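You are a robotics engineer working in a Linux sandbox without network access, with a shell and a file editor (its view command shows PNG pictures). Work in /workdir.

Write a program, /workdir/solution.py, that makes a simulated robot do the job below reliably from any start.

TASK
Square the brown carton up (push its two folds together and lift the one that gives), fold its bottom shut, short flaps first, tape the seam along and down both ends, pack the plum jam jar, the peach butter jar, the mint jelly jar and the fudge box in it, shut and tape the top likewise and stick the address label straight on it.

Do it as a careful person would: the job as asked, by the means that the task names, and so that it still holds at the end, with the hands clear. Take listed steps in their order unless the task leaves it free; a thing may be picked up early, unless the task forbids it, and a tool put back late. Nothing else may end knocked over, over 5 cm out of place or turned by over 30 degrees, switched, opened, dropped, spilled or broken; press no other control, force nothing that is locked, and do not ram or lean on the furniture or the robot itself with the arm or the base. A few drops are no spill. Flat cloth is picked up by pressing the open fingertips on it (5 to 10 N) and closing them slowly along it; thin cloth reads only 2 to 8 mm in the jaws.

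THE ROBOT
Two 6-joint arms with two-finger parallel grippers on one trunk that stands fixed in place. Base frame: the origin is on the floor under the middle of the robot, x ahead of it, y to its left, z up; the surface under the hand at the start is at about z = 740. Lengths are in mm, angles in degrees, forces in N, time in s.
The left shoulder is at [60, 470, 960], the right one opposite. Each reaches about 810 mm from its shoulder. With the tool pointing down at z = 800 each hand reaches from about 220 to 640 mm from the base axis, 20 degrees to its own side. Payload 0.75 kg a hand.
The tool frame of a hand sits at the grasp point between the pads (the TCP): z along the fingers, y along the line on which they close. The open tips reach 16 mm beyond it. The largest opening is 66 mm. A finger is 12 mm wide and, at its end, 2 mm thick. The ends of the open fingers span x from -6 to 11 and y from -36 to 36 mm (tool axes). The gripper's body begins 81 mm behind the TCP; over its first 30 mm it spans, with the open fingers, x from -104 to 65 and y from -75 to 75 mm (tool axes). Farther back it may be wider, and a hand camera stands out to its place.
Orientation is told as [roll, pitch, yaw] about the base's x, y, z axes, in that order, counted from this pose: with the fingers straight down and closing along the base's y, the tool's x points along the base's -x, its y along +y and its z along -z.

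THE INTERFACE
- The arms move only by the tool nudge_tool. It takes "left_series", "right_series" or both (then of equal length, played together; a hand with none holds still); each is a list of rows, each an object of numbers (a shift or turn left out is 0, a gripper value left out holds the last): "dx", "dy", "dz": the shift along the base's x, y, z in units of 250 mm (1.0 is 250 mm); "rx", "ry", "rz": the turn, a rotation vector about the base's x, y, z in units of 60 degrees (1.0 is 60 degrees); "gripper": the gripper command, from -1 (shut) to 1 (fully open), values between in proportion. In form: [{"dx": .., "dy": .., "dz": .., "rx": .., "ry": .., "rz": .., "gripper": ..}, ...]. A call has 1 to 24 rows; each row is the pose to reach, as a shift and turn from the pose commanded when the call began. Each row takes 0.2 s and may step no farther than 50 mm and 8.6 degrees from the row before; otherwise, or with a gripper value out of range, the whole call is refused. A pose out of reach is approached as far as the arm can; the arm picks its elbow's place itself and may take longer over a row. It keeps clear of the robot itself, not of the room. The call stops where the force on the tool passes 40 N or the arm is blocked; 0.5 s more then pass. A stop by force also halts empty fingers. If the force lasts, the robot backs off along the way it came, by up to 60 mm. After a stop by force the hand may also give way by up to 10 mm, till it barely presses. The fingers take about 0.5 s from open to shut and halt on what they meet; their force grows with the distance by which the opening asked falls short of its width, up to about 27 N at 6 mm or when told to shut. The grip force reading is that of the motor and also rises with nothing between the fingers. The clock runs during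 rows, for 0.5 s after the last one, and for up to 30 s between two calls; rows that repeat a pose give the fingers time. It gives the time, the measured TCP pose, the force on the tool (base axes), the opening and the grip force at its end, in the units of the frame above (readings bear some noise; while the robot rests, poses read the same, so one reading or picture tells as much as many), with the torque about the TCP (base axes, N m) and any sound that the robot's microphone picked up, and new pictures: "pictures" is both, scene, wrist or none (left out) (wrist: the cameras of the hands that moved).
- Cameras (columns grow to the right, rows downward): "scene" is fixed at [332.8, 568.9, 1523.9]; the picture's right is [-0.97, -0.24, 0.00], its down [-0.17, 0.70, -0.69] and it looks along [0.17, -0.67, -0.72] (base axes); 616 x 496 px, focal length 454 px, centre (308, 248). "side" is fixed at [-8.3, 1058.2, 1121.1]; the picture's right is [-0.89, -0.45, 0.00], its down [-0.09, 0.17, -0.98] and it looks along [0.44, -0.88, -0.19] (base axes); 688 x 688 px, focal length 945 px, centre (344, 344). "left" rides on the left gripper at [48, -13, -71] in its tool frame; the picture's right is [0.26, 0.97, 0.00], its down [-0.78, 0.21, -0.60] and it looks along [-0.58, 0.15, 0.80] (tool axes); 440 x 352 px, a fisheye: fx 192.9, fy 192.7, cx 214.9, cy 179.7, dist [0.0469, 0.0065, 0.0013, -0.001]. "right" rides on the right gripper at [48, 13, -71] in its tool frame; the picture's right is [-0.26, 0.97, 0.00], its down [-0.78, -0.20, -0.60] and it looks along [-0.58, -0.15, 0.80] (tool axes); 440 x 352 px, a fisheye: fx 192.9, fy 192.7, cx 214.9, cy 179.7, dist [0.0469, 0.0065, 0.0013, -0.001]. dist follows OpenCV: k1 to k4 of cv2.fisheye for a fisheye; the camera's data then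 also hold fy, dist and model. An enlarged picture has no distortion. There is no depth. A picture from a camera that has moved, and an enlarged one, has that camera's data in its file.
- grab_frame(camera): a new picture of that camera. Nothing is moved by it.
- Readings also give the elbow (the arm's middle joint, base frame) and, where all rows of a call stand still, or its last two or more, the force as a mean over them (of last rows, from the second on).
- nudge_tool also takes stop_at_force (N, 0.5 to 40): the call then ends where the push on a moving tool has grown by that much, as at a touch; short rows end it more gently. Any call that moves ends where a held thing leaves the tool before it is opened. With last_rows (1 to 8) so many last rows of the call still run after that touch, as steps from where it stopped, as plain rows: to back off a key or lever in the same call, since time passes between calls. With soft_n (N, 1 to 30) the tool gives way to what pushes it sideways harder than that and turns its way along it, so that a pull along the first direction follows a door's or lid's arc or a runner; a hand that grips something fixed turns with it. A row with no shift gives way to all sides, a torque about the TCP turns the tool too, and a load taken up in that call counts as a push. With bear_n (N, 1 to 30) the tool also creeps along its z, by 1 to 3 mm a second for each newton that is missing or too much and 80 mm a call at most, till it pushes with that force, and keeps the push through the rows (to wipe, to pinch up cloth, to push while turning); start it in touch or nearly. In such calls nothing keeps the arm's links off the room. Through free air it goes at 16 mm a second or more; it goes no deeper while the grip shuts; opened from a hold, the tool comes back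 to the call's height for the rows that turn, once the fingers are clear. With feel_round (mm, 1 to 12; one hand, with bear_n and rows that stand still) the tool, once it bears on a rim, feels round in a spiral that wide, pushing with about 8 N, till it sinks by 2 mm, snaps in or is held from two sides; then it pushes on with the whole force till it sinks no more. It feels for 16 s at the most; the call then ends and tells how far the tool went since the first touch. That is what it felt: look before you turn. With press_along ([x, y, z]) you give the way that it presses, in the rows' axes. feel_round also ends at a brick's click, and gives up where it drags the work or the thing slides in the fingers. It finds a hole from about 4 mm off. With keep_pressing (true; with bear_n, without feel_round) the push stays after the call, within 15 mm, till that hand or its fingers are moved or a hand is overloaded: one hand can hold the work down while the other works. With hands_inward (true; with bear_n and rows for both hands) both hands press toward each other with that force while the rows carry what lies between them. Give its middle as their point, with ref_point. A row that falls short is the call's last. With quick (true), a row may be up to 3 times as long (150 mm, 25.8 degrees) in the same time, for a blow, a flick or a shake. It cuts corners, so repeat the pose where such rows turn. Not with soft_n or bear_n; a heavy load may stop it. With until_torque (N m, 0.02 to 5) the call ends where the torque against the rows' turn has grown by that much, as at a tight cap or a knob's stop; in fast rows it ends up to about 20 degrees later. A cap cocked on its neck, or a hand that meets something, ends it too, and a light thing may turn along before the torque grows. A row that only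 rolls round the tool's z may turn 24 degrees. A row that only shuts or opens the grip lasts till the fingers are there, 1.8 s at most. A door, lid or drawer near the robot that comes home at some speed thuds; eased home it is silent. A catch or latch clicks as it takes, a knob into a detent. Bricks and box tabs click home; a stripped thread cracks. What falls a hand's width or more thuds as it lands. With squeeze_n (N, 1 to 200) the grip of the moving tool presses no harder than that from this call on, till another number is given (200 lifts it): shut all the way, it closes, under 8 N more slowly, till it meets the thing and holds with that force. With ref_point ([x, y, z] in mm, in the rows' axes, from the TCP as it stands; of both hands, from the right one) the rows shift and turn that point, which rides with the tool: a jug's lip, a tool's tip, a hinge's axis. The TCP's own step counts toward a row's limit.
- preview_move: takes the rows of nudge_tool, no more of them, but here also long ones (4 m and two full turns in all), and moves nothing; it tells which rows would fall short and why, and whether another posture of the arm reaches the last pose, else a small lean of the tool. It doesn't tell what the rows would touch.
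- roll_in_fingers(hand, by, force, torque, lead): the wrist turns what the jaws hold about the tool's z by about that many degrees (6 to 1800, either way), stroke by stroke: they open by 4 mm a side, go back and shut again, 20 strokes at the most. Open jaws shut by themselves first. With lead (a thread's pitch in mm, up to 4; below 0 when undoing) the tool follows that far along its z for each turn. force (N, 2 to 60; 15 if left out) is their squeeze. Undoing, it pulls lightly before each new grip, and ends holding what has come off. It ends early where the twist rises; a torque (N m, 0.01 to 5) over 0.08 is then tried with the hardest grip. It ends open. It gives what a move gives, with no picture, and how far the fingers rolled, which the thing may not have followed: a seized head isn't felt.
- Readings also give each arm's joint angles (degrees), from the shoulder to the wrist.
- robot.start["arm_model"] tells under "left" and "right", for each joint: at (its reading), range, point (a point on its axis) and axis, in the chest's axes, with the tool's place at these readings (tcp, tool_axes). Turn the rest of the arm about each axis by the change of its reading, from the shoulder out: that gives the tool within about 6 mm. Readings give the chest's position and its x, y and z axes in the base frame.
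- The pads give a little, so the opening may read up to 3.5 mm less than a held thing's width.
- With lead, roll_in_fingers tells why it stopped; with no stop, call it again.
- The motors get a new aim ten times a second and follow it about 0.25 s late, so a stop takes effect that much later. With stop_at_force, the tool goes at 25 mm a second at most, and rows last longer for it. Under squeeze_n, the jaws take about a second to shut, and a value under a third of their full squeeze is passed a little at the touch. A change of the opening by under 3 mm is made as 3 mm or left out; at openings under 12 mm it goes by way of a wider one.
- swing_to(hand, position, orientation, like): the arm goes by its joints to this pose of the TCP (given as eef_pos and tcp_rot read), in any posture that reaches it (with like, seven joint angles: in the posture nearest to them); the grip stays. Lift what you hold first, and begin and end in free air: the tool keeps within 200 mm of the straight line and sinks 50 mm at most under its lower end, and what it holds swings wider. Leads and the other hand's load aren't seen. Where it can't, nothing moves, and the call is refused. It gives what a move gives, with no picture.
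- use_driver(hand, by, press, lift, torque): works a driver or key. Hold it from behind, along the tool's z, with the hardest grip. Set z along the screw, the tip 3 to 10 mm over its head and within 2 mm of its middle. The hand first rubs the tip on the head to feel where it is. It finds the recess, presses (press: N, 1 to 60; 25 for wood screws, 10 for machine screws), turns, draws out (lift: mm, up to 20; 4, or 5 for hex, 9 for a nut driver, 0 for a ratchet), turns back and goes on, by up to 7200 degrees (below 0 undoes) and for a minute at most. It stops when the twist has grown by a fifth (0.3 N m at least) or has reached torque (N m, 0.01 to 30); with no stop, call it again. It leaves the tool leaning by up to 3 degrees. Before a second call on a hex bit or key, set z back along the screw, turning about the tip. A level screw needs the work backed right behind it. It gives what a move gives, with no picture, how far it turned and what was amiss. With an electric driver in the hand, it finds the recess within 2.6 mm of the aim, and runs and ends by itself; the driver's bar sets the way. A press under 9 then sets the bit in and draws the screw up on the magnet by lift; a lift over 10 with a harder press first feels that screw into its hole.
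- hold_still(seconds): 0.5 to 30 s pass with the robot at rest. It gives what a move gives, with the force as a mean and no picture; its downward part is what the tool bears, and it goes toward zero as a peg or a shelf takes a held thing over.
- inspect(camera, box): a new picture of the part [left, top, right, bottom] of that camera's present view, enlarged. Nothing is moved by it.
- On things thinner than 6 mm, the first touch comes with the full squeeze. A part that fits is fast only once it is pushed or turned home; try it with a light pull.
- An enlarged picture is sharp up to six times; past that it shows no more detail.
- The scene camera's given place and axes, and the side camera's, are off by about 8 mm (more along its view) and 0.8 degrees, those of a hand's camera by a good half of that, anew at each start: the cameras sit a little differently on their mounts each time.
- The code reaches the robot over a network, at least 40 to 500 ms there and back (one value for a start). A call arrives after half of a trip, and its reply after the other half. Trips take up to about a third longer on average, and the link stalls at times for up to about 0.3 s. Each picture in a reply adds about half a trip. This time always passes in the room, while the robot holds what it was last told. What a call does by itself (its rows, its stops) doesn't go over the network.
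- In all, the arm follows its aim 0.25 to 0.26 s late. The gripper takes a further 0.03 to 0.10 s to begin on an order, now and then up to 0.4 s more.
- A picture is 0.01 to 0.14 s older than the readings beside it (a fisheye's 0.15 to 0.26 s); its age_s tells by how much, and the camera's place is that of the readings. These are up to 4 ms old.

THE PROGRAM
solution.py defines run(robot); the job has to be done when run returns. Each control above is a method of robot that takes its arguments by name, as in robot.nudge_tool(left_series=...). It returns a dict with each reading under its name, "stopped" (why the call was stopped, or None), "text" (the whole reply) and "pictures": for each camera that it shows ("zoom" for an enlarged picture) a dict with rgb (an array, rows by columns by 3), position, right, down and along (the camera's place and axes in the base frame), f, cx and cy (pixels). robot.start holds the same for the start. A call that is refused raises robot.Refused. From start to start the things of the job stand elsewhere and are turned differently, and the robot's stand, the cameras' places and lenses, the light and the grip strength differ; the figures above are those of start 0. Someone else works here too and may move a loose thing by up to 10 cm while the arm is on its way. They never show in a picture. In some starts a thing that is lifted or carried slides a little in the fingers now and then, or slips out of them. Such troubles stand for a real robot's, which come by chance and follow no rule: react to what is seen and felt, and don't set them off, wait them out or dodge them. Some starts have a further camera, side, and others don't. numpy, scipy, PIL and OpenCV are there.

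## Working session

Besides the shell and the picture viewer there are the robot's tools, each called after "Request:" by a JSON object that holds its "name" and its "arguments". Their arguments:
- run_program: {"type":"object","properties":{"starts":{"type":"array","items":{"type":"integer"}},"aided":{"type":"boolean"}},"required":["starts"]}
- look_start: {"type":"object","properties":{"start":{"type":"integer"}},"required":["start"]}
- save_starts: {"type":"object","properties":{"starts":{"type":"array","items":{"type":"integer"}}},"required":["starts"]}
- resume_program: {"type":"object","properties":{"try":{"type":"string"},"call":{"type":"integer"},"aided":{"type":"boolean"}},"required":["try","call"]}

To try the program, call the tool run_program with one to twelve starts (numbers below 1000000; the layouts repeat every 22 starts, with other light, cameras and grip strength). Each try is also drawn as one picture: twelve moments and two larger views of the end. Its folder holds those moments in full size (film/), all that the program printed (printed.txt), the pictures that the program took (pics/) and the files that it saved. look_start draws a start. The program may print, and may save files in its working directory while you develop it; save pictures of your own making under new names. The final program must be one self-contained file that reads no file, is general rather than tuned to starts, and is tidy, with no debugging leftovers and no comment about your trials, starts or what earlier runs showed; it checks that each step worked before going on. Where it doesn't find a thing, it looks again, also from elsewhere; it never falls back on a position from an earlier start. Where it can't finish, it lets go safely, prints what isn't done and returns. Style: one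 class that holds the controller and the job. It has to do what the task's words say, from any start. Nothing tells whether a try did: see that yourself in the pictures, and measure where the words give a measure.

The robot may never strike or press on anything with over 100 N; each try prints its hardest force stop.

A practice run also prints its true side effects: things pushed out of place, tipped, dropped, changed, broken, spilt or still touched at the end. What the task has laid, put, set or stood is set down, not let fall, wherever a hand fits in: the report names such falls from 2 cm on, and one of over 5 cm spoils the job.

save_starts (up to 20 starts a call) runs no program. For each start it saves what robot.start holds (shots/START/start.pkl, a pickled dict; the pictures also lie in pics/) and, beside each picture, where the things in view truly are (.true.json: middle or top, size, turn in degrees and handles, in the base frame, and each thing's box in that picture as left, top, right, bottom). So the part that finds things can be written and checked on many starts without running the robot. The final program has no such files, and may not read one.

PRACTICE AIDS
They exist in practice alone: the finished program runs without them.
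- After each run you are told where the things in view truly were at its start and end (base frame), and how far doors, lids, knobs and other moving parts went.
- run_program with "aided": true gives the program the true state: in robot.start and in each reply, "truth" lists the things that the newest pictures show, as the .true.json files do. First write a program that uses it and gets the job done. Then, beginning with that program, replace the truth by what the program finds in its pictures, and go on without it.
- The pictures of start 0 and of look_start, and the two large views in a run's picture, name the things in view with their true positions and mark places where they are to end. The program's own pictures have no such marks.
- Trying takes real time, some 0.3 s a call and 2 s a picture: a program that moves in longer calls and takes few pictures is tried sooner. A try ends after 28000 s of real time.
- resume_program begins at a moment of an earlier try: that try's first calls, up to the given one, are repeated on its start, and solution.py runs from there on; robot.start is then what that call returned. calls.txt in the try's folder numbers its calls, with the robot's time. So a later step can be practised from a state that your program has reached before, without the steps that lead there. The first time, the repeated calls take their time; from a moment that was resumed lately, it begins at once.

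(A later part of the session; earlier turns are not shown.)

Request:
{"name": "resume_program", "arguments": {"try": "037_start2", "call": 121, "aided": true}}

```text
start 2: the program ran to its end; ended at 183 s after 16 calls; force stops 0; side effects: parcel front bottom is still touched; parcel gun is still touched; picture: runs/039_start2/film.png
truly, at the start (base frame, mm): brown carton middle [465.0, 82.0, 742.0], turned -90.0 degrees; plum jam jar middle [665.0, 209.0, 773.0], turned -21.0 degrees; brown carton inside top [423.0, 82.0, 816.0], turned -90.0 degrees; peach butter jar middle [664.0, 446.0, 773.0], turned -117.0 degrees; mint jelly jar middle [583.0, -393.0, 773.0], turned -55.0 degrees; fudge box middle [712.0, -365.0, 760.0], turned 94.0 degrees; address label middle [415.0, 380.0, 815.0], turned -90.0 degrees; brown carton left bottom flap middle [384.0, 110.0, 748.0], turned to 0.0 degrees (shut 90.0, open 0.0); label feeder middle [441.0, 380.0, 777.0], turned -90.0 degrees; brown carton left wall middle [465.0, 110.0, 748.0], turned to 2.0 degrees (shut 90.0, open 0.0); brown carton front bottom flap middle [380.0, 82.0, 742.0], turned to 0.0 degrees (shut 90.0, open 0.0); brown carton left top flap middle [546.0, 110.0, 748.0], turned to 0.0 degrees (shut 90.0, open 0.0); brown carton front top flap middle [550.0, 82.0, 742.0], turned to 0.0 degrees (shut 90.0, open 0.0); brown carton back bottom flap middle [380.0, -62.0, 751.0], turned to 0.0 degrees (shut 90.0, open 0.0); brown carton back wall middle [465.0, -62.0, 751.0], turned to 178.0 degrees (shut 90.0, open 0.0); brown carton right bottom flap middle [384.0, -90.0, 744.0], turned to -0.0 degrees (shut 90.0, open 0.0)
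truly, at the end (base frame, mm): brown carton middle [394.0, 10.0, 861.0], turned -179.0 degrees; plum jam jar middle [665.0, 209.0, 773.0], turned -21.0 degrees; brown carton inside top [396.0, -64.0, 904.0], turned -179.0 degrees; peach butter jar middle [664.0, 446.0, 773.0], turned -117.0 degrees; mint jelly jar middle [583.0, -393.0, 773.0], turned -55.0 degrees; fudge box middle [712.0, -365.0, 760.0], turned 94.0 degrees; address label middle [415.0, 380.0, 815.0], turned -90.0 degrees; brown carton front bottom flap middle [395.0, -27.0, 909.0], turned to 90.4 degrees (shut 90.0, open 0.0); red tape gun middle [316.0, -65.0, 1073.0], turned 4.0 degrees; brown carton right bottom flap middle [328.0, -67.0, 904.0], turned to 93.3 degrees (shut 90.0, open 0.0); brown carton left bottom flap middle [457.0, -62.0, 904.0], turned to 91.9 degrees (shut 90.0, open 0.0); brown carton back bottom flap middle [390.0, -102.0, 909.0], turned to 90.4 degrees (shut 90.0, open 0.0); brown carton right wall middle [291.0, -67.0, 861.0], turned to 87.4 degrees (shut 90.0, open 0.0); brown carton left wall middle [494.0, -63.0, 861.0], turned to 87.4 degrees (shut 90.0, open 0.0); brown carton back wall middle [391.0, -139.0, 861.0], turned to 92.6 degrees (shut 90.0, open 0.0); brown carton front top flap middle [394.0, 10.0, 776.0], turned to 0.2 degrees (shut 90.0, open 0.0)
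truly, parts that move: brown carton left bottom flap turns from 90 (shut) to 0 (open) degrees: 0 at the start, 0 to 91.9 on the way, 91.9 at the end; brown carton left wall turns from 90 (shut) to 0 (open) degrees: 2 at the start, 2 to 87.4 on the way, 87.4 at the end; brown carton front bottom flap turns from 90 (shut) to 0 (open) degrees: 0 at the start, 0 to 90.4 on the way, 90.4 at the end; brown carton left top flap turns from 90 (shut) to 0 (open) degrees: 0 at the start, 0 to 0 on the way, 0 at the end; brown carton front top flap turns from 90 (shut) to 0 (open) degrees: 0 at the start, -0.6 to 0.2 on the way, 0.2 at the end; brown carton back bottom flap turns from 90 (shut) to 0 (open) degrees: 0 at the start, 0 to 90.4 on the way, 90.4 at the end; brown carton back wall turns from 90 (shut) to 0 (open) degrees: 178 at the start, 92.6 to 178 on the way, 92.6 at the end; brown carton right bottom flap turns from 90 (shut) to 0 (open) degrees: -0 at the start, -0 to 93.3 on the way, 93.3 at the end
up r [ 460 -68 1126] e[ 1 2 -9] F[ 6 2 -3] o21.7
up roller [459. -61. 931.] u [0.23, 0.01, -0.97] w [0.03, -1.0, -0.0] grasp [38. 10.  7.] gam -89 inplane 0 c0.0
[-0.01, 0.09, 0.15] C ([394.0, 9.0, 861.0], -179.0, 90) bbf=90.4 btf=4 bw=92.6 fbf=89.3 lbf=91.9 lw=87.4 rbf=93.2 rw=87.4
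  ! ['heard: snap, rip']
top r [ 440 -71 1125] e[ 0 -1 10] F[4 1 5] o21.7
top roller [439. -57. 930.] u [0.23, 0.03, -0.97] w [-0.0, -1.0, -0.03] grasp [38. 10.  7.] gam -89 inplane -1 c0.0
[-0.1, -0.17, 0.14] C ([394.0, 9.0, 861.0], -179.0, 90) bbf=90.4 btf=3.9 bw=92.6 fbf=90.3 lbf=91.9 lw=87.4 rbf=93.2 rw=87.4
relax r [ 442 -69 1124] e[-2 0 12] F[-5 -2 8] o21.7
relax roller [439. -58. 930.] u [0.22, 0.03, -0.98] w [0.04, -1.0, -0.02] grasp [38. 10.  8.] gam -90 inplane 1 c0.1
[-0.17, 0.34, -0.08] C ([394.0, 9.0, 861.0], -179.0, 90) bbf=90.4 btf=3.9 bw=92.6 fbf=90.3 lbf=91.9 lw=87.4 rbf=93.3 rw=87.4
left l [390 -10 918] e[ 3 -4 20] F[ 0 -1 14] o0.0 r [ 442 -69 1124] e[-2 1 12] F[-3 -1 7] o21.7
off r [ 442 -69 1124] e[-2 1 12] F[-3 -1 7] o21.7
off roller [439. -58. 930.] u [0.22, 0.03, -0.98] w [0.04, -1.0, -0.02] grasp [39. 10.  7.] gam -90 inplane 1 c0.1
[0.07, 0.23, -0.04] C ([394.0, 9.0, 861.0], -179.0, 90) bbf=90.4 bw=92.6 fbf=90.3 ftf=-0.4 lbf=91.9 lw=87.4 rbf=93.3 rw=87.4
  ! ['heard: rip']
0 r [ 399 -71 1124] e[ 0 -1 11] F[5 1 4] o21.7
0 roller [403. -61. 930.] u [0.25, 0.02, -0.97] w [0.01, -1.0, -0.02] grasp [39. 11.  7.] gam -90 inplane -0 c0.5
[0.0, -0.18, 0.15] C ([394.0, 9.0, 861.0], -179.0, 90) bbf=90.4 bw=92.6 fbf=90.3 ftf=-0.2 lbf=91.9 lw=87.4 rbf=93.3 rw=87.4
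  ! ['heard: rip']
-40 r [ 344 -73 1122] e[-1 -1 9] F[3 3 4] o21.7
-40 roller [361. -63. 929.] u [0.32, 0.03, -0.95] w [0.03, -1.0, -0.02] grasp [40. 11.  6.] gam -89 inplane 1 c0.4
[0.03, -0.22, 0.16] C ([394.0, 9.0, 861.0], -179.0, 90) bbf=90.4 bw=92.6 fbf=90.3 ftf=-0.1 lbf=91.9 lw=87.4 rbf=93.3 rw=87.4
  ! ['heard: rip, rip']
-80 r [ 292 -73 1119] e[0 0 8] F[4 1 2] o21.7
-80 roller [319. -62. 929.] u [0.38, 0.04, -0.93] w [0.05, -1.0, -0.02] grasp [41. 12.  6.] gam -89 inplane 2 c0.4
[-0.05, -0.2, 0.13] C ([394.0, 10.0, 861.0], -179.0, 90) bbf=90.4 bw=92.6 fbf=90.4 ftf=0.2 lbf=91.9 lw=87.4 rbf=93.3 rw=87.4
```

```bash
cd /workdir; ./pv 39 4 400
```

```text
(no output)
```

View /workdir/view/a.jpg

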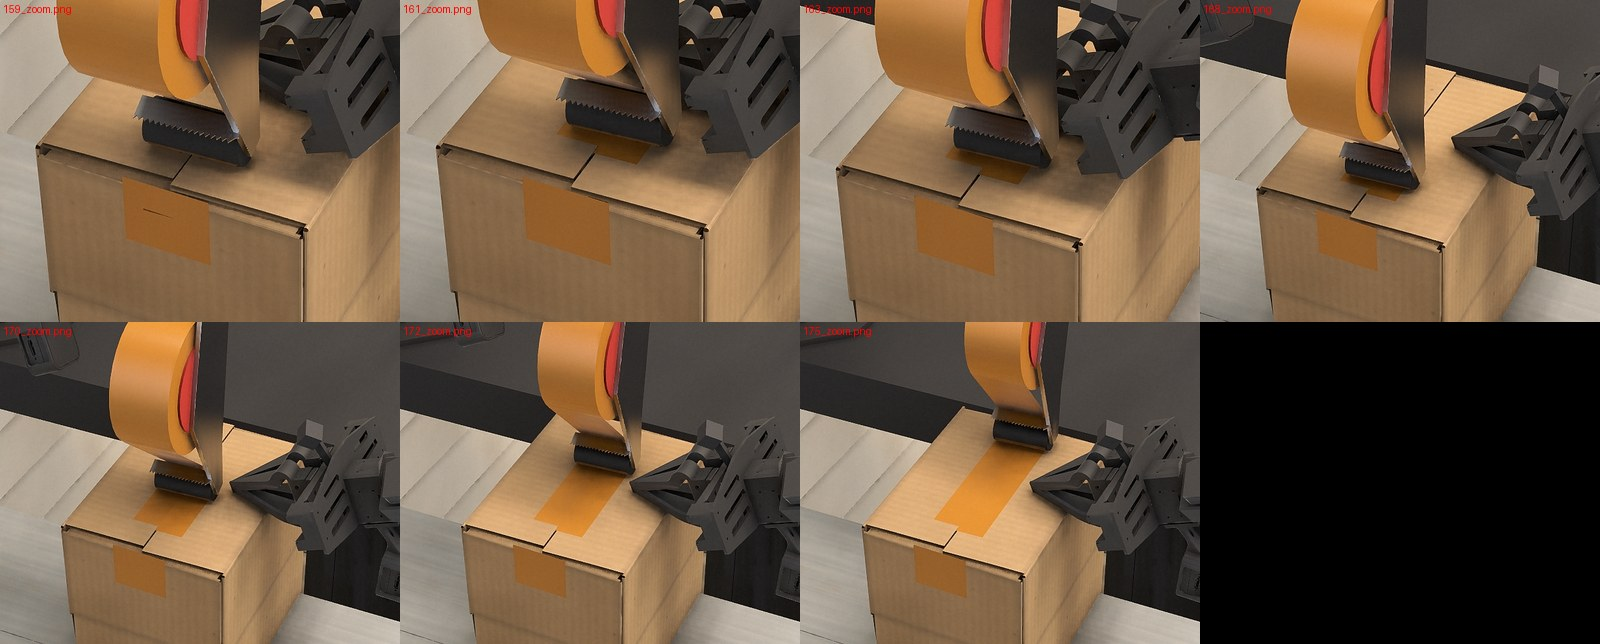

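```bash
cd /workdir; ls; ls exp runs | head -100
```

```text
exp
lib.py
mk
pics
pv
runs
shots
solution.py
start0
tools
view
exp:
common.py
e1.py
e10.py
e11.py
e12.py
e13.py
e14.py
e15.py
e16.py
e17.py
e2.py
e3.py
e4.py
e5.py
e6.py
e7.py
e8.py
e9.py

runs:
003_start0
004_start2
005_start2
006_start2
007_start2
008_start2
009_start2
010_start2
011_start2
012_start2
013_start2
014_start2
015_start2
016_start2
017_start2
018_start2
019_start2
020_start2
021_start2
022_start2
023_start2
024_start2
025_start2
026_start2
027_start2
028_start2
029_start2
030_start2
031_start2
032_start2
033_start2
034_start2
035_start2
036_start2
037_start2
038_start2
039_start2
```

```bash
cd /workdir; cat lib.py; cat exp/common.py; cat mk pv
```

```text
import math, json
import numpy as np
from scipy.spatial.transform import Rotation as Rot
np.set_printoptions(precision=1, suppress=True, linewidth=160)
R0 = np.diag([-1., 1., -1.])
SH = {'left': np.array([60., 470., 960.]), 'right': np.array([60., -470., 960.])}
def V(*a): return np.array(a, float)
def unit(v): v = np.asarray(v, float); return v/np.linalg.norm(v)
def rot(ax, deg): return Rot.from_rotvec(unit(ax)*math.radians(deg)).as_matrix()
def Rx(d): return rot([1,0,0], d)
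def Ry(d): return rot([0,1,0], d)
def Rz(d): return rot([0,0,1], d)
def rpy2R(r): return Rot.from_euler('xyz', r, degrees=True).as_matrix() @ R0
def R2rpy(R): return Rot.from_matrix(R @ R0).as_euler('xyz', degrees=True)
def rv(R): return np.degrees(Rot.from_matrix(R).as_rotvec())
def frame(z, y=None, x=None):
    z = unit(z)
    if y is not None:
        y = np.asarray(y, float); y = unit(y - z*(y@z)); return np.c_[np.cross(y, z), y, z]
    x = np.asarray(x, float); x = unit(x - z*(x@z)); return np.c_[x, np.cross(z, x), z]
LIM = np.array([[-175,175],[-104,70],[2,178],[-175,175],[-105,126],[-175,175]], float)
def fk(side, q):
    s = -1 if side == 'left' else 1
    A = Rz(s*q[0]); e1 = math.radians(78.79-q[1]); e2 = 90-q[1]-q[2]
    el = SH[side] + A @ V(math.cos(e1), 0, math.sin(e1))*305.9
    F = A @ Ry(-e2); w = el + F[:, 0]*300
    T = F @ Rx(s*q[3]) @ Ry(q[4]) @ Rx(s*q[5])
    R = np.c_[-T[:, 2], T[:, 1], T[:, 0]]
    return w + R[:, 2]*199.7, R, el, w
def ik(side, p, R):
    s = -1 if side == 'left' else 1
    w = p - R[:, 2]*199.7 - SH[side]
    az = math.degrees(math.atan2(w[1], w[0])); r = math.hypot(w[0], w[1]); d = math.hypot(r, w[2])
    if d > 605.5: return []
    a = math.degrees(math.acos((305.9**2+d*d-300**2)/(2*305.9*d))); b = math.degrees(math.acos((300**2+d*d-305.9**2)/(2*300*d)))
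    e = math.degrees(math.atan2(w[2], r)); q1 = 78.79-(e+a); q2 = 90-q1-(e-b)
    F = Rz(az) @ Ry(-(e-b)); M = F.T @ np.c_[R[:, 2], R[:, 1], -R[:, 0]]
    q4 = math.degrees(math.acos(np.clip(M[0,0],-1,1)))
    q3 = math.degrees(math.atan2(M[1,0], -M[2,0])); q5 = math.degrees(math.atan2(M[0,1], M[0,2]))
    wr = lambda a: (a+180) % 360-180
    return [V(s*az,q1,q2,s*q3,q4,s*q5), V(s*az,q1,q2,s*wr(q3+180),-q4,s*wr(q5+180))]
def margin(q): return min((q-LIM[:,0]).min(), (LIM[:,1]-q).min())
LO = V(-.17,.15,.05,-.3,-.3,-.3); HI = V(.17,2.2,1.0,.25,.3,.3)
def mix(a, b, t):
    return a[0]+(b[0]-a[0])*t, Rot.from_rotvec(np.radians(rv(b[1]@a[1].T))*t).as_matrix()@a[1]
def gap(a, b): return np.linalg.norm(a[0]-b[0]), np.linalg.norm(rv(a[1]@b[1].T))
class Bot:
    def __init__(self, robot, st=None):
        self.r = robot; self.last = robot.start; self.truth = {}; self.fresh = {}
        if 'left_eef_pos' not in self.last: self.last = robot.hold_still(seconds=0.5)
        self.cmd = {}; self.qd = {}; self.off = {}; self.raw = {}
        for s in SH:
            self.off[s] = (LO+HI)/2; self.sync(s)
            if st:
                self.qd[s] = V(*st[s][:6]); self.off[s] = V(*st[s][6:]); self.cmd[s] = fk(s, self.qd[s])[:2]; self.raw[s] = fk(s, self.qd[s]-self.off[s])[:2]
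    def near(self, s, p, R, q):
        sol = ik(s, p, R)
        if not sol:
            w = p-R[:,2]*199.7-SH[s]; d = np.linalg.norm(w); print('  ! far', s, round(d-605)); sol = ik(s, p-w*(1-603/d), R)
        return min(sol, key=lambda x: np.abs(x-q).sum())
    def sync(self, s):
        self.cmd[s] = self.pose(s); self.qd[s] = self.near(s, *self.cmd[s], self.q(s)); self.raw[s] = fk(s, self.qd[s]-self.off[s])[:2]
    def pose(self, s): return V(*self.last[s+'_eef_pos']), rpy2R(self.last[s+'_tcp_rot'])
    def q(self, s): return np.delete(V(*self.last[s+'_joint angles']), 2)
    def force(self, s): return V(*self.last[s+'_contact_force'])
    def show(self, tag='', sides=('left','right')):
        o = [str(tag)]
        for s in sides:
            p, R = self.pose(s); cp, cR = self.cmd[s]
            o.append('%s %s e%s F%s o%.1f' % (s[0], np.round(p).astype(int), np.round(p-cp).astype(int), np.round(self.force(s)).astype(int), self.last[s+'_opening']))
        print(' '.join(' '.join(o).split()))
    def path(self, left=None, right=None, v=150., w=30., hold=0, comp=True, free=False, **kw):
        paths = {s: x for s, x in (('left', left), ('right', right)) if x is not None}
        cur = {s: self.cmd[s] for s in paths}; st = {s: (self.qd[s], self.off[s], self.raw[s]) for s in paths}; rows = []
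        for k in range(len(next(iter(paths.values())))):
            n = 1; tg = {}
            for s in paths:
                p, R, g = (list(paths[s][k])+[None, None])[:3]
                tg[s] = cur[s][0] if p is None else np.asarray(p, float), cur[s][1] if R is None else R, g
                d, a = gap(tg[s], cur[s]); n = max(n, math.ceil(d/(v*.2)-1e-6), math.ceil(a/(w*.2)-1e-6))
            for i in range(1, n+1):
                new = {}; m = 1
                for s in paths:
                    q = self.near(s, *mix(cur[s], tg[s], i/n), st[s][0]); dq = q-st[s][0]
                    if margin(q) < 0: print('  ! limit', s, q)
                    off = np.clip(st[s][1]-dq*15, LO, HI) if comp else st[s][1]
                    new[s] = q, off, fk(s, q-off)[:2]
                    d, a = gap(new[s][2], st[s][2]); m = max(m, math.ceil(d/49), math.ceil(a/8.4))
                for j in range(1, m+1):
                    rows.append({s: (new[s][0], new[s][1], mix(st[s][2], new[s][2], j/m), tg[s][2]) for s in paths})
                st = new
            cur = {s: tg[s][:2] for s in paths}
        rows += [rows[-1]]*hold
        for a in range(0, len(rows), 24):
            args = {}
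            for s in paths:
                p0, Rc = self.raw[s]; ser = []
                for r in rows[a:a+24]:
                    (p, R), g = r[s][2:]
                    d = (p-p0)/250; r = rv(R@Rc.T)/60
                    row = dict(dx=d[0], dy=d[1], dz=d[2], rx=r[0], ry=r[1], rz=r[2])
                    if g is not None: row['gripper'] = np.clip(g/33-1, -1, 1)
                    ser.append({k: float(x) for k, x in row.items()})
                args[s+'_series'] = ser
            self.last = self.r.nudge_tool(**args, **kw)
            extra = [l for l in self.last['text'].split('\n') if not l.startswith(('left_', 'right_', 'time', 'chest')) and 'joints allow' not in l]
            if extra: print('  !', extra)
            for s in paths:
                self.qd[s], self.off[s], self.raw[s] = rows[a:a+24][-1][s][:3]; self.cmd[s] = fk(s, self.qd[s])[:2]
            if self.last['stopped']:
                for s in paths: self.off[s] = V(0,.1,0,0,0,0); self.sync(s)
                return False
        if free:
            for s in paths:
                if gap(self.pose(s), self.cmd[s])[0] > 4: self.sync(s)
        return True
    def go(self, s, p=None, R=None, g=None, **kw): return self.path(**{s: [(p, R, g)]}, **kw)
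    def by(self, s, d, **kw): return self.go(s, self.cmd[s][0]+np.asarray(d, float), **kw)
    def grip(self, s, g, **kw): return self.go(s, g=g, hold=2, **kw)
    def swing(self, s, p, R, q=None):
        if q is None: q = max(ik(s, np.asarray(p, float), R)[:1], key=margin)
        self.last = self.r.swing_to(hand=s, position=[float(x) for x in p], orientation=[float(x) for x in R2rpy(R)], like=[float(x) for x in np.insert(q, 2, 0)])
        if self.last['stopped']: print('  ! swing', self.last['stopped'])
        self.raw[s] = (np.asarray(p, float), R); self.cmd[s] = self.pose(s); self.qd[s] = self.near(s, *self.cmd[s], self.q(s)); self.off[s] = self.qd[s]-self.near(s, *self.raw[s], self.q(s))
    def zoom(self, cam, p, half):
        c = self.cams[cam]; d = np.asarray(p, float)-c['position']; z = d@c['along']
        u = c['cx']+c['f']*(d@c['right'])/z; v = c['cy']+c['f']*(d@c['down'])/z; h = c['f']*half/z
        H, W = 2*c['cy'], 2*c['cx']; hw = h*W/H
        r = self.r.inspect(camera=cam, box=[int(max(0,u-hw)), int(max(0,v-h)), int(min(W,u+hw)), int(min(H,v+h))])
        self.note(r); return r
    def snap(self, cam):
        r = self.r.grab_frame(camera=cam); self.note(r); return r
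    def note(self, r):
        t = r.get('truth') or []
        if isinstance(t, dict): t = t['things']
        self.fresh = {x['name']: x for x in t}; self.truth.update(self.fresh)
    def carton(self, tag=''):
        t = self.fresh; c = t.get('brown carton')
        print(tag, 'C', c and (c['centre'], c['yaw'], c['tilt']), ' '.join('%s=%g' % (''.join(w[0] for w in n.split()[2:]), x['now']) for n, x in sorted(t.items()) if 'now' in x))
    def state(self, tag=''):
        with open('state.txt', 'a') as f: f.write(json.dumps([tag, self.last['time'], {s: [round(float(x),3) for x in np.r_[self.qd[s], self.off[s]]] for s in SH}])+'\n')
def tip(p, R, t=16.): return np.asarray(p, float)-R[:,2]*t, R
CAMP = {'left': V(48,-13,-71), 'right': V(48,13,-71)}
def aim(s, eye, at, y):
    """tool pose that puts the camera at eye, with `at` seen 25 deg off the tool z toward the image top"""
    R = frame(np.asarray(at, float)-eye, y=y) @ Ry(8)
    return np.asarray(eye, float)-R@CAMP[s], R
ROLLER = V(228,-35,0)
def gunR(al, az=0):
    a = math.radians(al); u = V(math.cos(a),0,-math.sin(a)); v = V(math.sin(a),0,math.cos(a))
    return Rz(az)@np.c_[u, v, np.cross(u, v)]
def gunpose(roller, al, az=0, grasp=V(42,0,0), Rg=R0):
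    G = gunR(al, az); return np.asarray(roller, float)+G@(grasp-ROLLER), G@Rg
def follow(s, poses, n=6):
    """best wrist branch for a list of poses: (smallest margin, joint path)"""
    ps = [poses[0][:2]]+[mix(a[:2], b[:2], (i+1)/n) for a, b in zip(poses, poses[1:]) for i in range(n)]
    best = (-999, None)
    for q in ik(s, *ps[0]):
        qs = [q]
        for p in ps[1:]:
            sol = ik(s, *p)
            if not sol: return -999, None
            qs.append(min((x+360*np.round((qs[-1]-x)/360) for x in sol), key=lambda x: np.abs(x-qs[-1]).sum()))
        m = min(min(map(margin, qs)), 30)-max(0, 15-min(abs(q[4]) for q in qs))+(.1 if q[4] > 0 else 0)
        if m > best[0]: best = m, qs
    return best
def chk(tag, s, poses):
    m, qs = follow(s, poses); print(tag, s, round(m), qs and (np.min(qs, 0).round().astype(int).tolist(), np.max(qs, 0).round().astype(int).tolist())); return qs and qs[0]
def load(s, p, R, kg=.45):
    sol = ik(s, p, R)
    if not sol: return 99
    _, _, el, w = fk(s, sol[0]); r = w-SH[s]; r[2] = 0; r = unit(r)
    return 9.81*(2.29*(el-SH[s])@r+1.417*(w-el)@r+100*R[:,2]@r+kg*(p-SH[s])@r)/1000
def RS(k,t): return Rx(-k*t)@frame(V(0,0,-1),x=V(0,-k,0))
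def RY(k,t): return Rx(-k*t)@R0
def RF(p): return frame(V(math.cos(math.radians(p)),0,-math.sin(math.radians(p))),y=V(0,-1,0))
def cs(a): return math.cos(math.radians(a)),math.sin(math.radians(a))
K=(('left',1),('right',-1))
from scipy.optimize import least_squares
def gun_truth(b,G0):
    t=b.fresh.get('red tape gun')
    if not t: return None
    H=V(*t['handles'][0]); d=V(*t['centre'])-H
    def f(x):
        G=Rot.from_rotvec(x).as_matrix()@G0
        return np.r_[G@V(94.3,17.2,0)-d, (math.degrees(math.acos(abs(G[2,2]) if t['tilt']<=90 and 0 else G[2,2]))-t['tilt'])*1.5, x*.5]
    r=least_squares(f,V(.01,.01,.01)); G=Rot.from_rotvec(r.x).as_matrix()@G0
    return H,G,r.cost
def gun_report(b,G0,tag=''):
    g=gun_truth(b,G0)
    if g is None: print(tag,'no gun'); return None
    H,G,c=g; p,R=b.pose('right'); Rg=G.T@R; gr=G.T@(p-H)
    print(tag,'roller',np.round(H+G@ROLLER),'u',np.round(G[:,0],2).tolist(),'w',np.round(G[:,2],2).tolist(),'grasp',np.round(gr),'gam %.0f inplane %.0f'%(math.degrees(math.atan2(Rg[2,2],Rg[0,2])),math.degrees(math.asin(Rg[1,2]))),'c%.1f'%c)
    return gr,Rg,G
def carton_truth(b):
    """centre of the upper face and rotation (x toward the back wall) of the bottom-up carton"""
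    t=b.fresh['brown carton']; Y=Rz(t['yaw']+90); return V(*t['centre'])+Y@V(74.5,0,50),Y
#!/bin/bash
# usage: ./mk exp/file.py start [run tag]   (prints the call number to resume from)
cat lib.py > solution.py
python3 - "$2" "$3" "$4" >> solution.py <<'P'
import json,sys,glob
s=sys.argv[1]
print('Bot.cams={k:{a:(np.array(b) if isinstance(b,list) else b) for a,b in v.items()} for k,v in',{c:json.load(open(f'/workdir/shots/{s}/pics/000_{c}.json')) for c in('scene','side')},'.items()}')
st=None
if sys.argv[2]:
    d=glob.glob('/workdir/runs/%03d*'%int(sys.argv[2]))[0]
    tag,t,st=[x for x in map(json.loads,open(d+'/state.txt')) if str(x[0])==sys.argv[3]][-1]
    n=[l.split()[0] for l in open(d+'/calls.txt') if l.split()[0].isdigit() and float(l.split()[1])<=t+.051][-1]
    print('resume',d,n,file=sys.stderr)
print('ST=',st)
P
cat exp/common.py $1 >> solution.py
python3 -c "import ast;ast.parse(open('/workdir/solution.py').read())"
#!/bin/bash
# usage: ./pv run cols width [first last]: montage of the run's pictures to view/a.jpg
d=$(ls -d runs/$(printf %03d $1)*); f=$(ls $d/pics/*.png | grep -v /000_ | sed -n "${4:-1},${5:-99}p")
python3 tools/mont.py view/a.jpg $2 $3 $f
```

```bash
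cd /workdir; for f in e3 e6 e7 e9 e14; do echo "=== $f"; cat exp/$f.py; done
```

```text
=== e3
def run(robot):
    b=Bot(robot,ST)
    X=465;YL=182;YR=-162
    def RL(t): return Rx(-t)@frame(V(0,0,-1),x=V(0,1,0))
    def RR(t): return Rx(t)@frame(V(0,0,-1),x=V(0,-1,0))
    b.path(left=[tip((X,YL+15,748),RL(15))],right=[tip((X,YR-15,748),RR(12))],v=40)
    b.path(left=[tip((X,YL+15,744),RL(15))],right=[tip((X,YR-15,746),RR(20))],v=40)
    b.path(left=[tip((X,YL-6,744),RL(15))],right=[tip((X,YR+6,746),RR(20))],v=20); b.show('in')
    b.path(left=[tip((X,YL-6,744),RL(18))],right=[tip((X,YR+8,785),RR(20))],v=30); b.show('up')
    for d in (10,14,18,22,26,30):
        b.path(left=[tip((X,YL-d,744),RL(18))],right=[tip((X,YR+d,785),RR(20))],v=20); b.show(d)
        b.zoom('scene',V(X,0,780),200); b.carton()
        if b.truth['brown carton back wall']['now']<174: break
    else: return
    b.state('pop')
    for a in (25,35,50,70,90):
        r=145; d=r*(1-math.cos(math.radians(a))); e=-8 if a<40 else -3
        b.path(left=[tip((X,YL+e-d*.7,744),RL(15+a*.4))],right=[tip((X,YR-e+d*.3,746+(r-5)*math.sin(math.radians(a))),RR(20))],v=50); b.show(a)
        b.zoom('scene',V(X,0,800),200); b.carton()
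        if b.truth['brown carton back wall']['now']>177: return
    b.state('sq')
    b.by('right',(0,-60,0),v=30); b.by('right',(0,-30,60)); b.show('off')
    b.zoom('scene',V(X,0,800),200); b.carton()
=== e6
def run(robot):
    b=Bot(robot,ST)
    X=465
    def RL(t): return Rx(-t)@frame(V(0,0,-1),x=V(0,1,0))
    def RR(t): return Rx(t)@frame(V(0,0,-1),x=V(0,-1,0))
    yl=b.cmd['left'][0][1]+16*b.cmd['left'][1][1,2]; pr=b.cmd['right'][0]+16*b.cmd['right'][1][:,2]; print(yl,pr)
    def at(a,r=200):
        c,s=math.cos(math.radians(a)),math.sin(math.radians(a))
        b.path(left=[tip((X,yl-r*(1-c),744+r*s),RL(51+a*.3))],right=[tip(pr-V(0,min(a,10)*.5,0),RR(20+a*.15))],v=50); b.show(a)
    for a in (4,10,20,30,40,50):
        at(a)
        if a>4: b.zoom('scene',V(X,0,860),200); b.carton()
    b.state('over')
    for a in (40,30,20,10,0): 
        at(a)
    b.zoom('scene',V(X,0,860),200); b.carton()
    b.path(left=[(b.cmd['left'][0]+V(0,40,10),None)],right=[(b.cmd['right'][0]+V(0,-50,0),None)],v=30)
    b.zoom('scene',V(X,0,860),200); b.carton()
    b.state('done')
=== e7
def plan():
    C=V(462,-43,815); T=25
    lean=Rx(11.7); G={}
    for s,k in (('left',1),('right',-1)):
        R=lean@frame(V(math.cos(math.radians(T)),0,-math.sin(math.radians(T))),y=V(0,1,0))
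        G[s]=(C+V(0,k*101,0)+lean@V(-85,0,15),R)
    return C,G
def at(C,G,c,R,sh=0): 
    o={}
    for s,k in (('left',1),('right',-1)):
        m=V(0,k*101,0); o[s]=[(c+R@(m+Rx(sh)@(G[s][0]-C-m)),R@Rx(sh)@G[s][1])]
    return o
WAY=((V(440,-20,860),Ry(15),-5),(V(420,0,885),Ry(40),-11.7),(V(400,0,895),Ry(65),-11.7),(V(400,0,875),Ry(90),-11.7))
def run(robot):
    b=Bot(robot,ST)
    b.path(left=[(b.cmd['left'][0]+V(0,30,200),None)],right=[(b.cmd['right'][0]+V(0,-30,80),None)])
    C,G=plan()
    for s in G:
        p,R=G[s]; b.swing(s,p-R[:,2]*70+V(0,0,80),R)
    b.path(**{s:[(G[s][0]-G[s][1][:,2]*60,None,50),(G[s][0],None,50)] for s in G},v=80); b.show('at')
    b.zoom('scene',C,220); b.carton()
    b.path(**{s:[(None,None,0)] for s in G},hold=4); b.show('grip')
    for w in WAY:
        b.path(**at(C,G,*w),v=100); b.show('w'); b.zoom('scene',w[0],220); b.carton()
    b.state('air')
    b.path(**at(C,G,V(400,0,858),Ry(90),-11.7),v=40); b.show('down')
    b.path(**{s:[(None,None,40)] for s in G},hold=3)
    b.path(**{s:[(b.cmd[s][0]+V(-20,0,60),Ry(-20)@b.cmd[s][1])] for s in G})
    b.zoom('scene',V(420,0,860),220); b.carton()
    b.state('stood')
=== e9
def RS(k,t): return Rx(-k*t)@frame(V(0,0,-1),x=V(0,-k,0))
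def RY(k,t): return Rx(-k*t)@R0
def RF(p): return frame(V(math.cos(math.radians(p)),0,-math.sin(math.radians(p))),y=V(0,-1,0))
def cs(a): return math.cos(math.radians(a)),math.sin(math.radians(a))
K=(('left',1),('right',-1))
def run(robot):
    b=Bot(robot,ST)
    C=V(397,13,906)
    def look(t): b.show(t); b.zoom('scene',C,170); b.carton()
    b.path(left=[tip((397,140,1000),RS(1,45))+(50,),tip((397,135,850),RS(1,60)),tip((397,65,830),RS(1,60)),tip((397,150,850),RS(1,60)),tip((397,150,1000),RS(1,45))+(0,)],
           right=[tip((380,-170,1030),RY(-1,35))+(0,)]*5,v=80); look('pushed')
    t=b.truth; C[:2]=(V(*t['brown carton left wall']['centre'])+t['brown carton right wall']['centre'])[:2]/2; print(C)
    def arc(a,k,r=46,out=0):
        c,n=cs(a); return V(0,k*(101.5-r*n+(2+out)*c),r*c+(2+out)*n)
    def way(L,**kw): b.path(**{s:[tip(C+arc(a,k,r,o)+V(8,0,0)+RY(k,t)@V(0,k*g/2,0),RY(k,t))+(g,) for a,r,o,t,g in L] for s,k in K},**kw)
    way([(0,50,30,25,0),(0,50,0,25,0),(25,50,0,20,0),(50,46,0,10,30),(75,42,0,5,60),(100,38,0,5,60),(125,35,0,5,60)],v=60); look(125)
    for g in (30,16,8):
        b.path(**{s:[tip(C+V(8,k*(104-g/2),-25),RY(k,5))+(g,)] for s,k in K},v=30,hold=1); look(g)
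    b.path(**{s:[tip(C+V(8,k*85,-22),RY(k,5))+(60,),tip(C+V(8,k*85,50),RY(k,10))] for s,k in K},v=50); look('rel')
    b.state('short')
    def lng(L,**kw):
        o={}
        for s,k in K:
            o[s]=[]
            for a,r,out,dy in L:
                c,n=cs(a); o[s].append(tip(C+V(k*(74.5-r*n+(5+out)*c),k*dy,4+r*c+(3+out)*n),RS(k,45))+(0,))
        b.path(**o,**kw)
    lng([(0,100,0,100),(0,110,25,0),(0,55,25,0)])
    lng([(a,55,0,0) for a in (0,15,30)],v=50); look('30')
    lng([(45,52,0,0),(60,48,0,5)],v=50); look('60')
    lng([(a,45,0,10) for a in (75,90,97)],v=50); look('90')
    b.state('shut')
    lng([(60,48,0,10),(30,48,10,10),(20,100,10,60)],v=60); look('rel')
    b.state('long')
=== e14
def run(robot):
    b=Bot(robot,ST)
    C=V(402,-32,910); Y=Rz(3)
    def look(t): b.show(t); b.zoom('scene',C,170); b.carton()
    b.path(**{s:[(b.cmd[s][0]+V(-20,k*70,70),None,66*(k<0))] for s,k in K},free=True)
    b.swing('left',V(400,260,1050),RY(1,20))
    def turn(t,up=0):
        Ct=C+(V(390,-75,910)-C)*t; Yt=Rz(3-97*t); return tip(Ct+Yt@V(74.5,-30,50+up),Yt@RS(-1,25)@Rz(180))
    b.swing('right',*turn(0,70)); b.go('right',*turn(0),v=60); b.grip('right',0)
    b.path(right=[turn(t) for t in np.linspace(0,1,10)],v=60,w=20); b.grip('right',66); b.go('right',*turn(1,60),v=60); look('turned')
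    C,Y=carton_truth(b); print(C,rv(Y))
    def far(a,out=0,lift=0): 
        return tip(C+Y@(V(74.5,0,0)+Ry(-a)@V(lift,-72-out,45)),Y@Ry(-a)@RS(-1,65))
    def near(x,h,p=25): return tip(C+Y@V(x,-10,h),Y@RF(p))
    def narc(a,r=58,out=0): c,n=cs(a); return near(-74.5+r*n-(2+out)*c,r*c+(2+out)*n+3)
    b.by('right',(-100,-30,0))
    b.swing('left',*near(-130,110)); b.swing('right',*far(0,70))
    b.path(left=[narc(0,58,15)],right=[far(0)],v=60); b.grip('right',0)
    b.path(left=[narc(a) for a in (0,15,30,45,55,65)],right=[far(a) for a in (0,5,15,30,50,68)],v=50)
    b.path(left=[near(-10,35),near(20,37),near(20,27)],v=50)
    b.go('right',*far(68,0,3),14,hold=2); b.go('right',*far(68,50,3),v=50)
    b.go('left',*near(17,-25),v=40); look('hold')
    b.by('right',(0,-120,80),g=50)
    b.state('hold')
    H=V(397,-290,769); G=Rz(6); U=50; g=H+G@V(U,0,0)
    b.swing('right',g+V(0,0,150),G@R0); b.go('right',g+V(0,0,60),G@R0,50); b.go('right',g,v=60)
    b.grip('right',0); b.state('gun')
    def roll(r,up=0): c,n=cs(r); return g+V(0,0,29*c+48*n-29+up),G@Rx(r)@R0
    b.path(right=[roll(r) for r in (10,20,30,40)],w=20); pass
    b.path(right=[roll(55,30),roll(75,90),roll(90,200)],w=20); b.zoom('scene',g+V(60,0,200),200); gun_report(b,G@Rx(90),90); b.show()
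    b.state('lifted')
    b.zoom('scene',V(450,-150,950),260); b.carton(); C,Y=carton_truth(b); Y=Y@Rz(90); AZ=rv(Y)[2]; print(C,AZ)
    S=list(gun_report(b,gunR(0,6),'g'))
    def P(x,z,al): return gunpose(C+Y@V(x,0,z),al,AZ,S[0],S[1])
    b.go('right',b.cmd['right'][0]+V(0,0,120)); b.go('right',*P(130,90,45),w=20); b.go('right',*P(135,30,80),w=20)
    b.zoom('scene',C+V(100,0,50),160); r=gun_report(b,gunR(80,AZ),'r'); print(r[0],rv(r[1]@R0)); b.show()
    b.state('ready')
```

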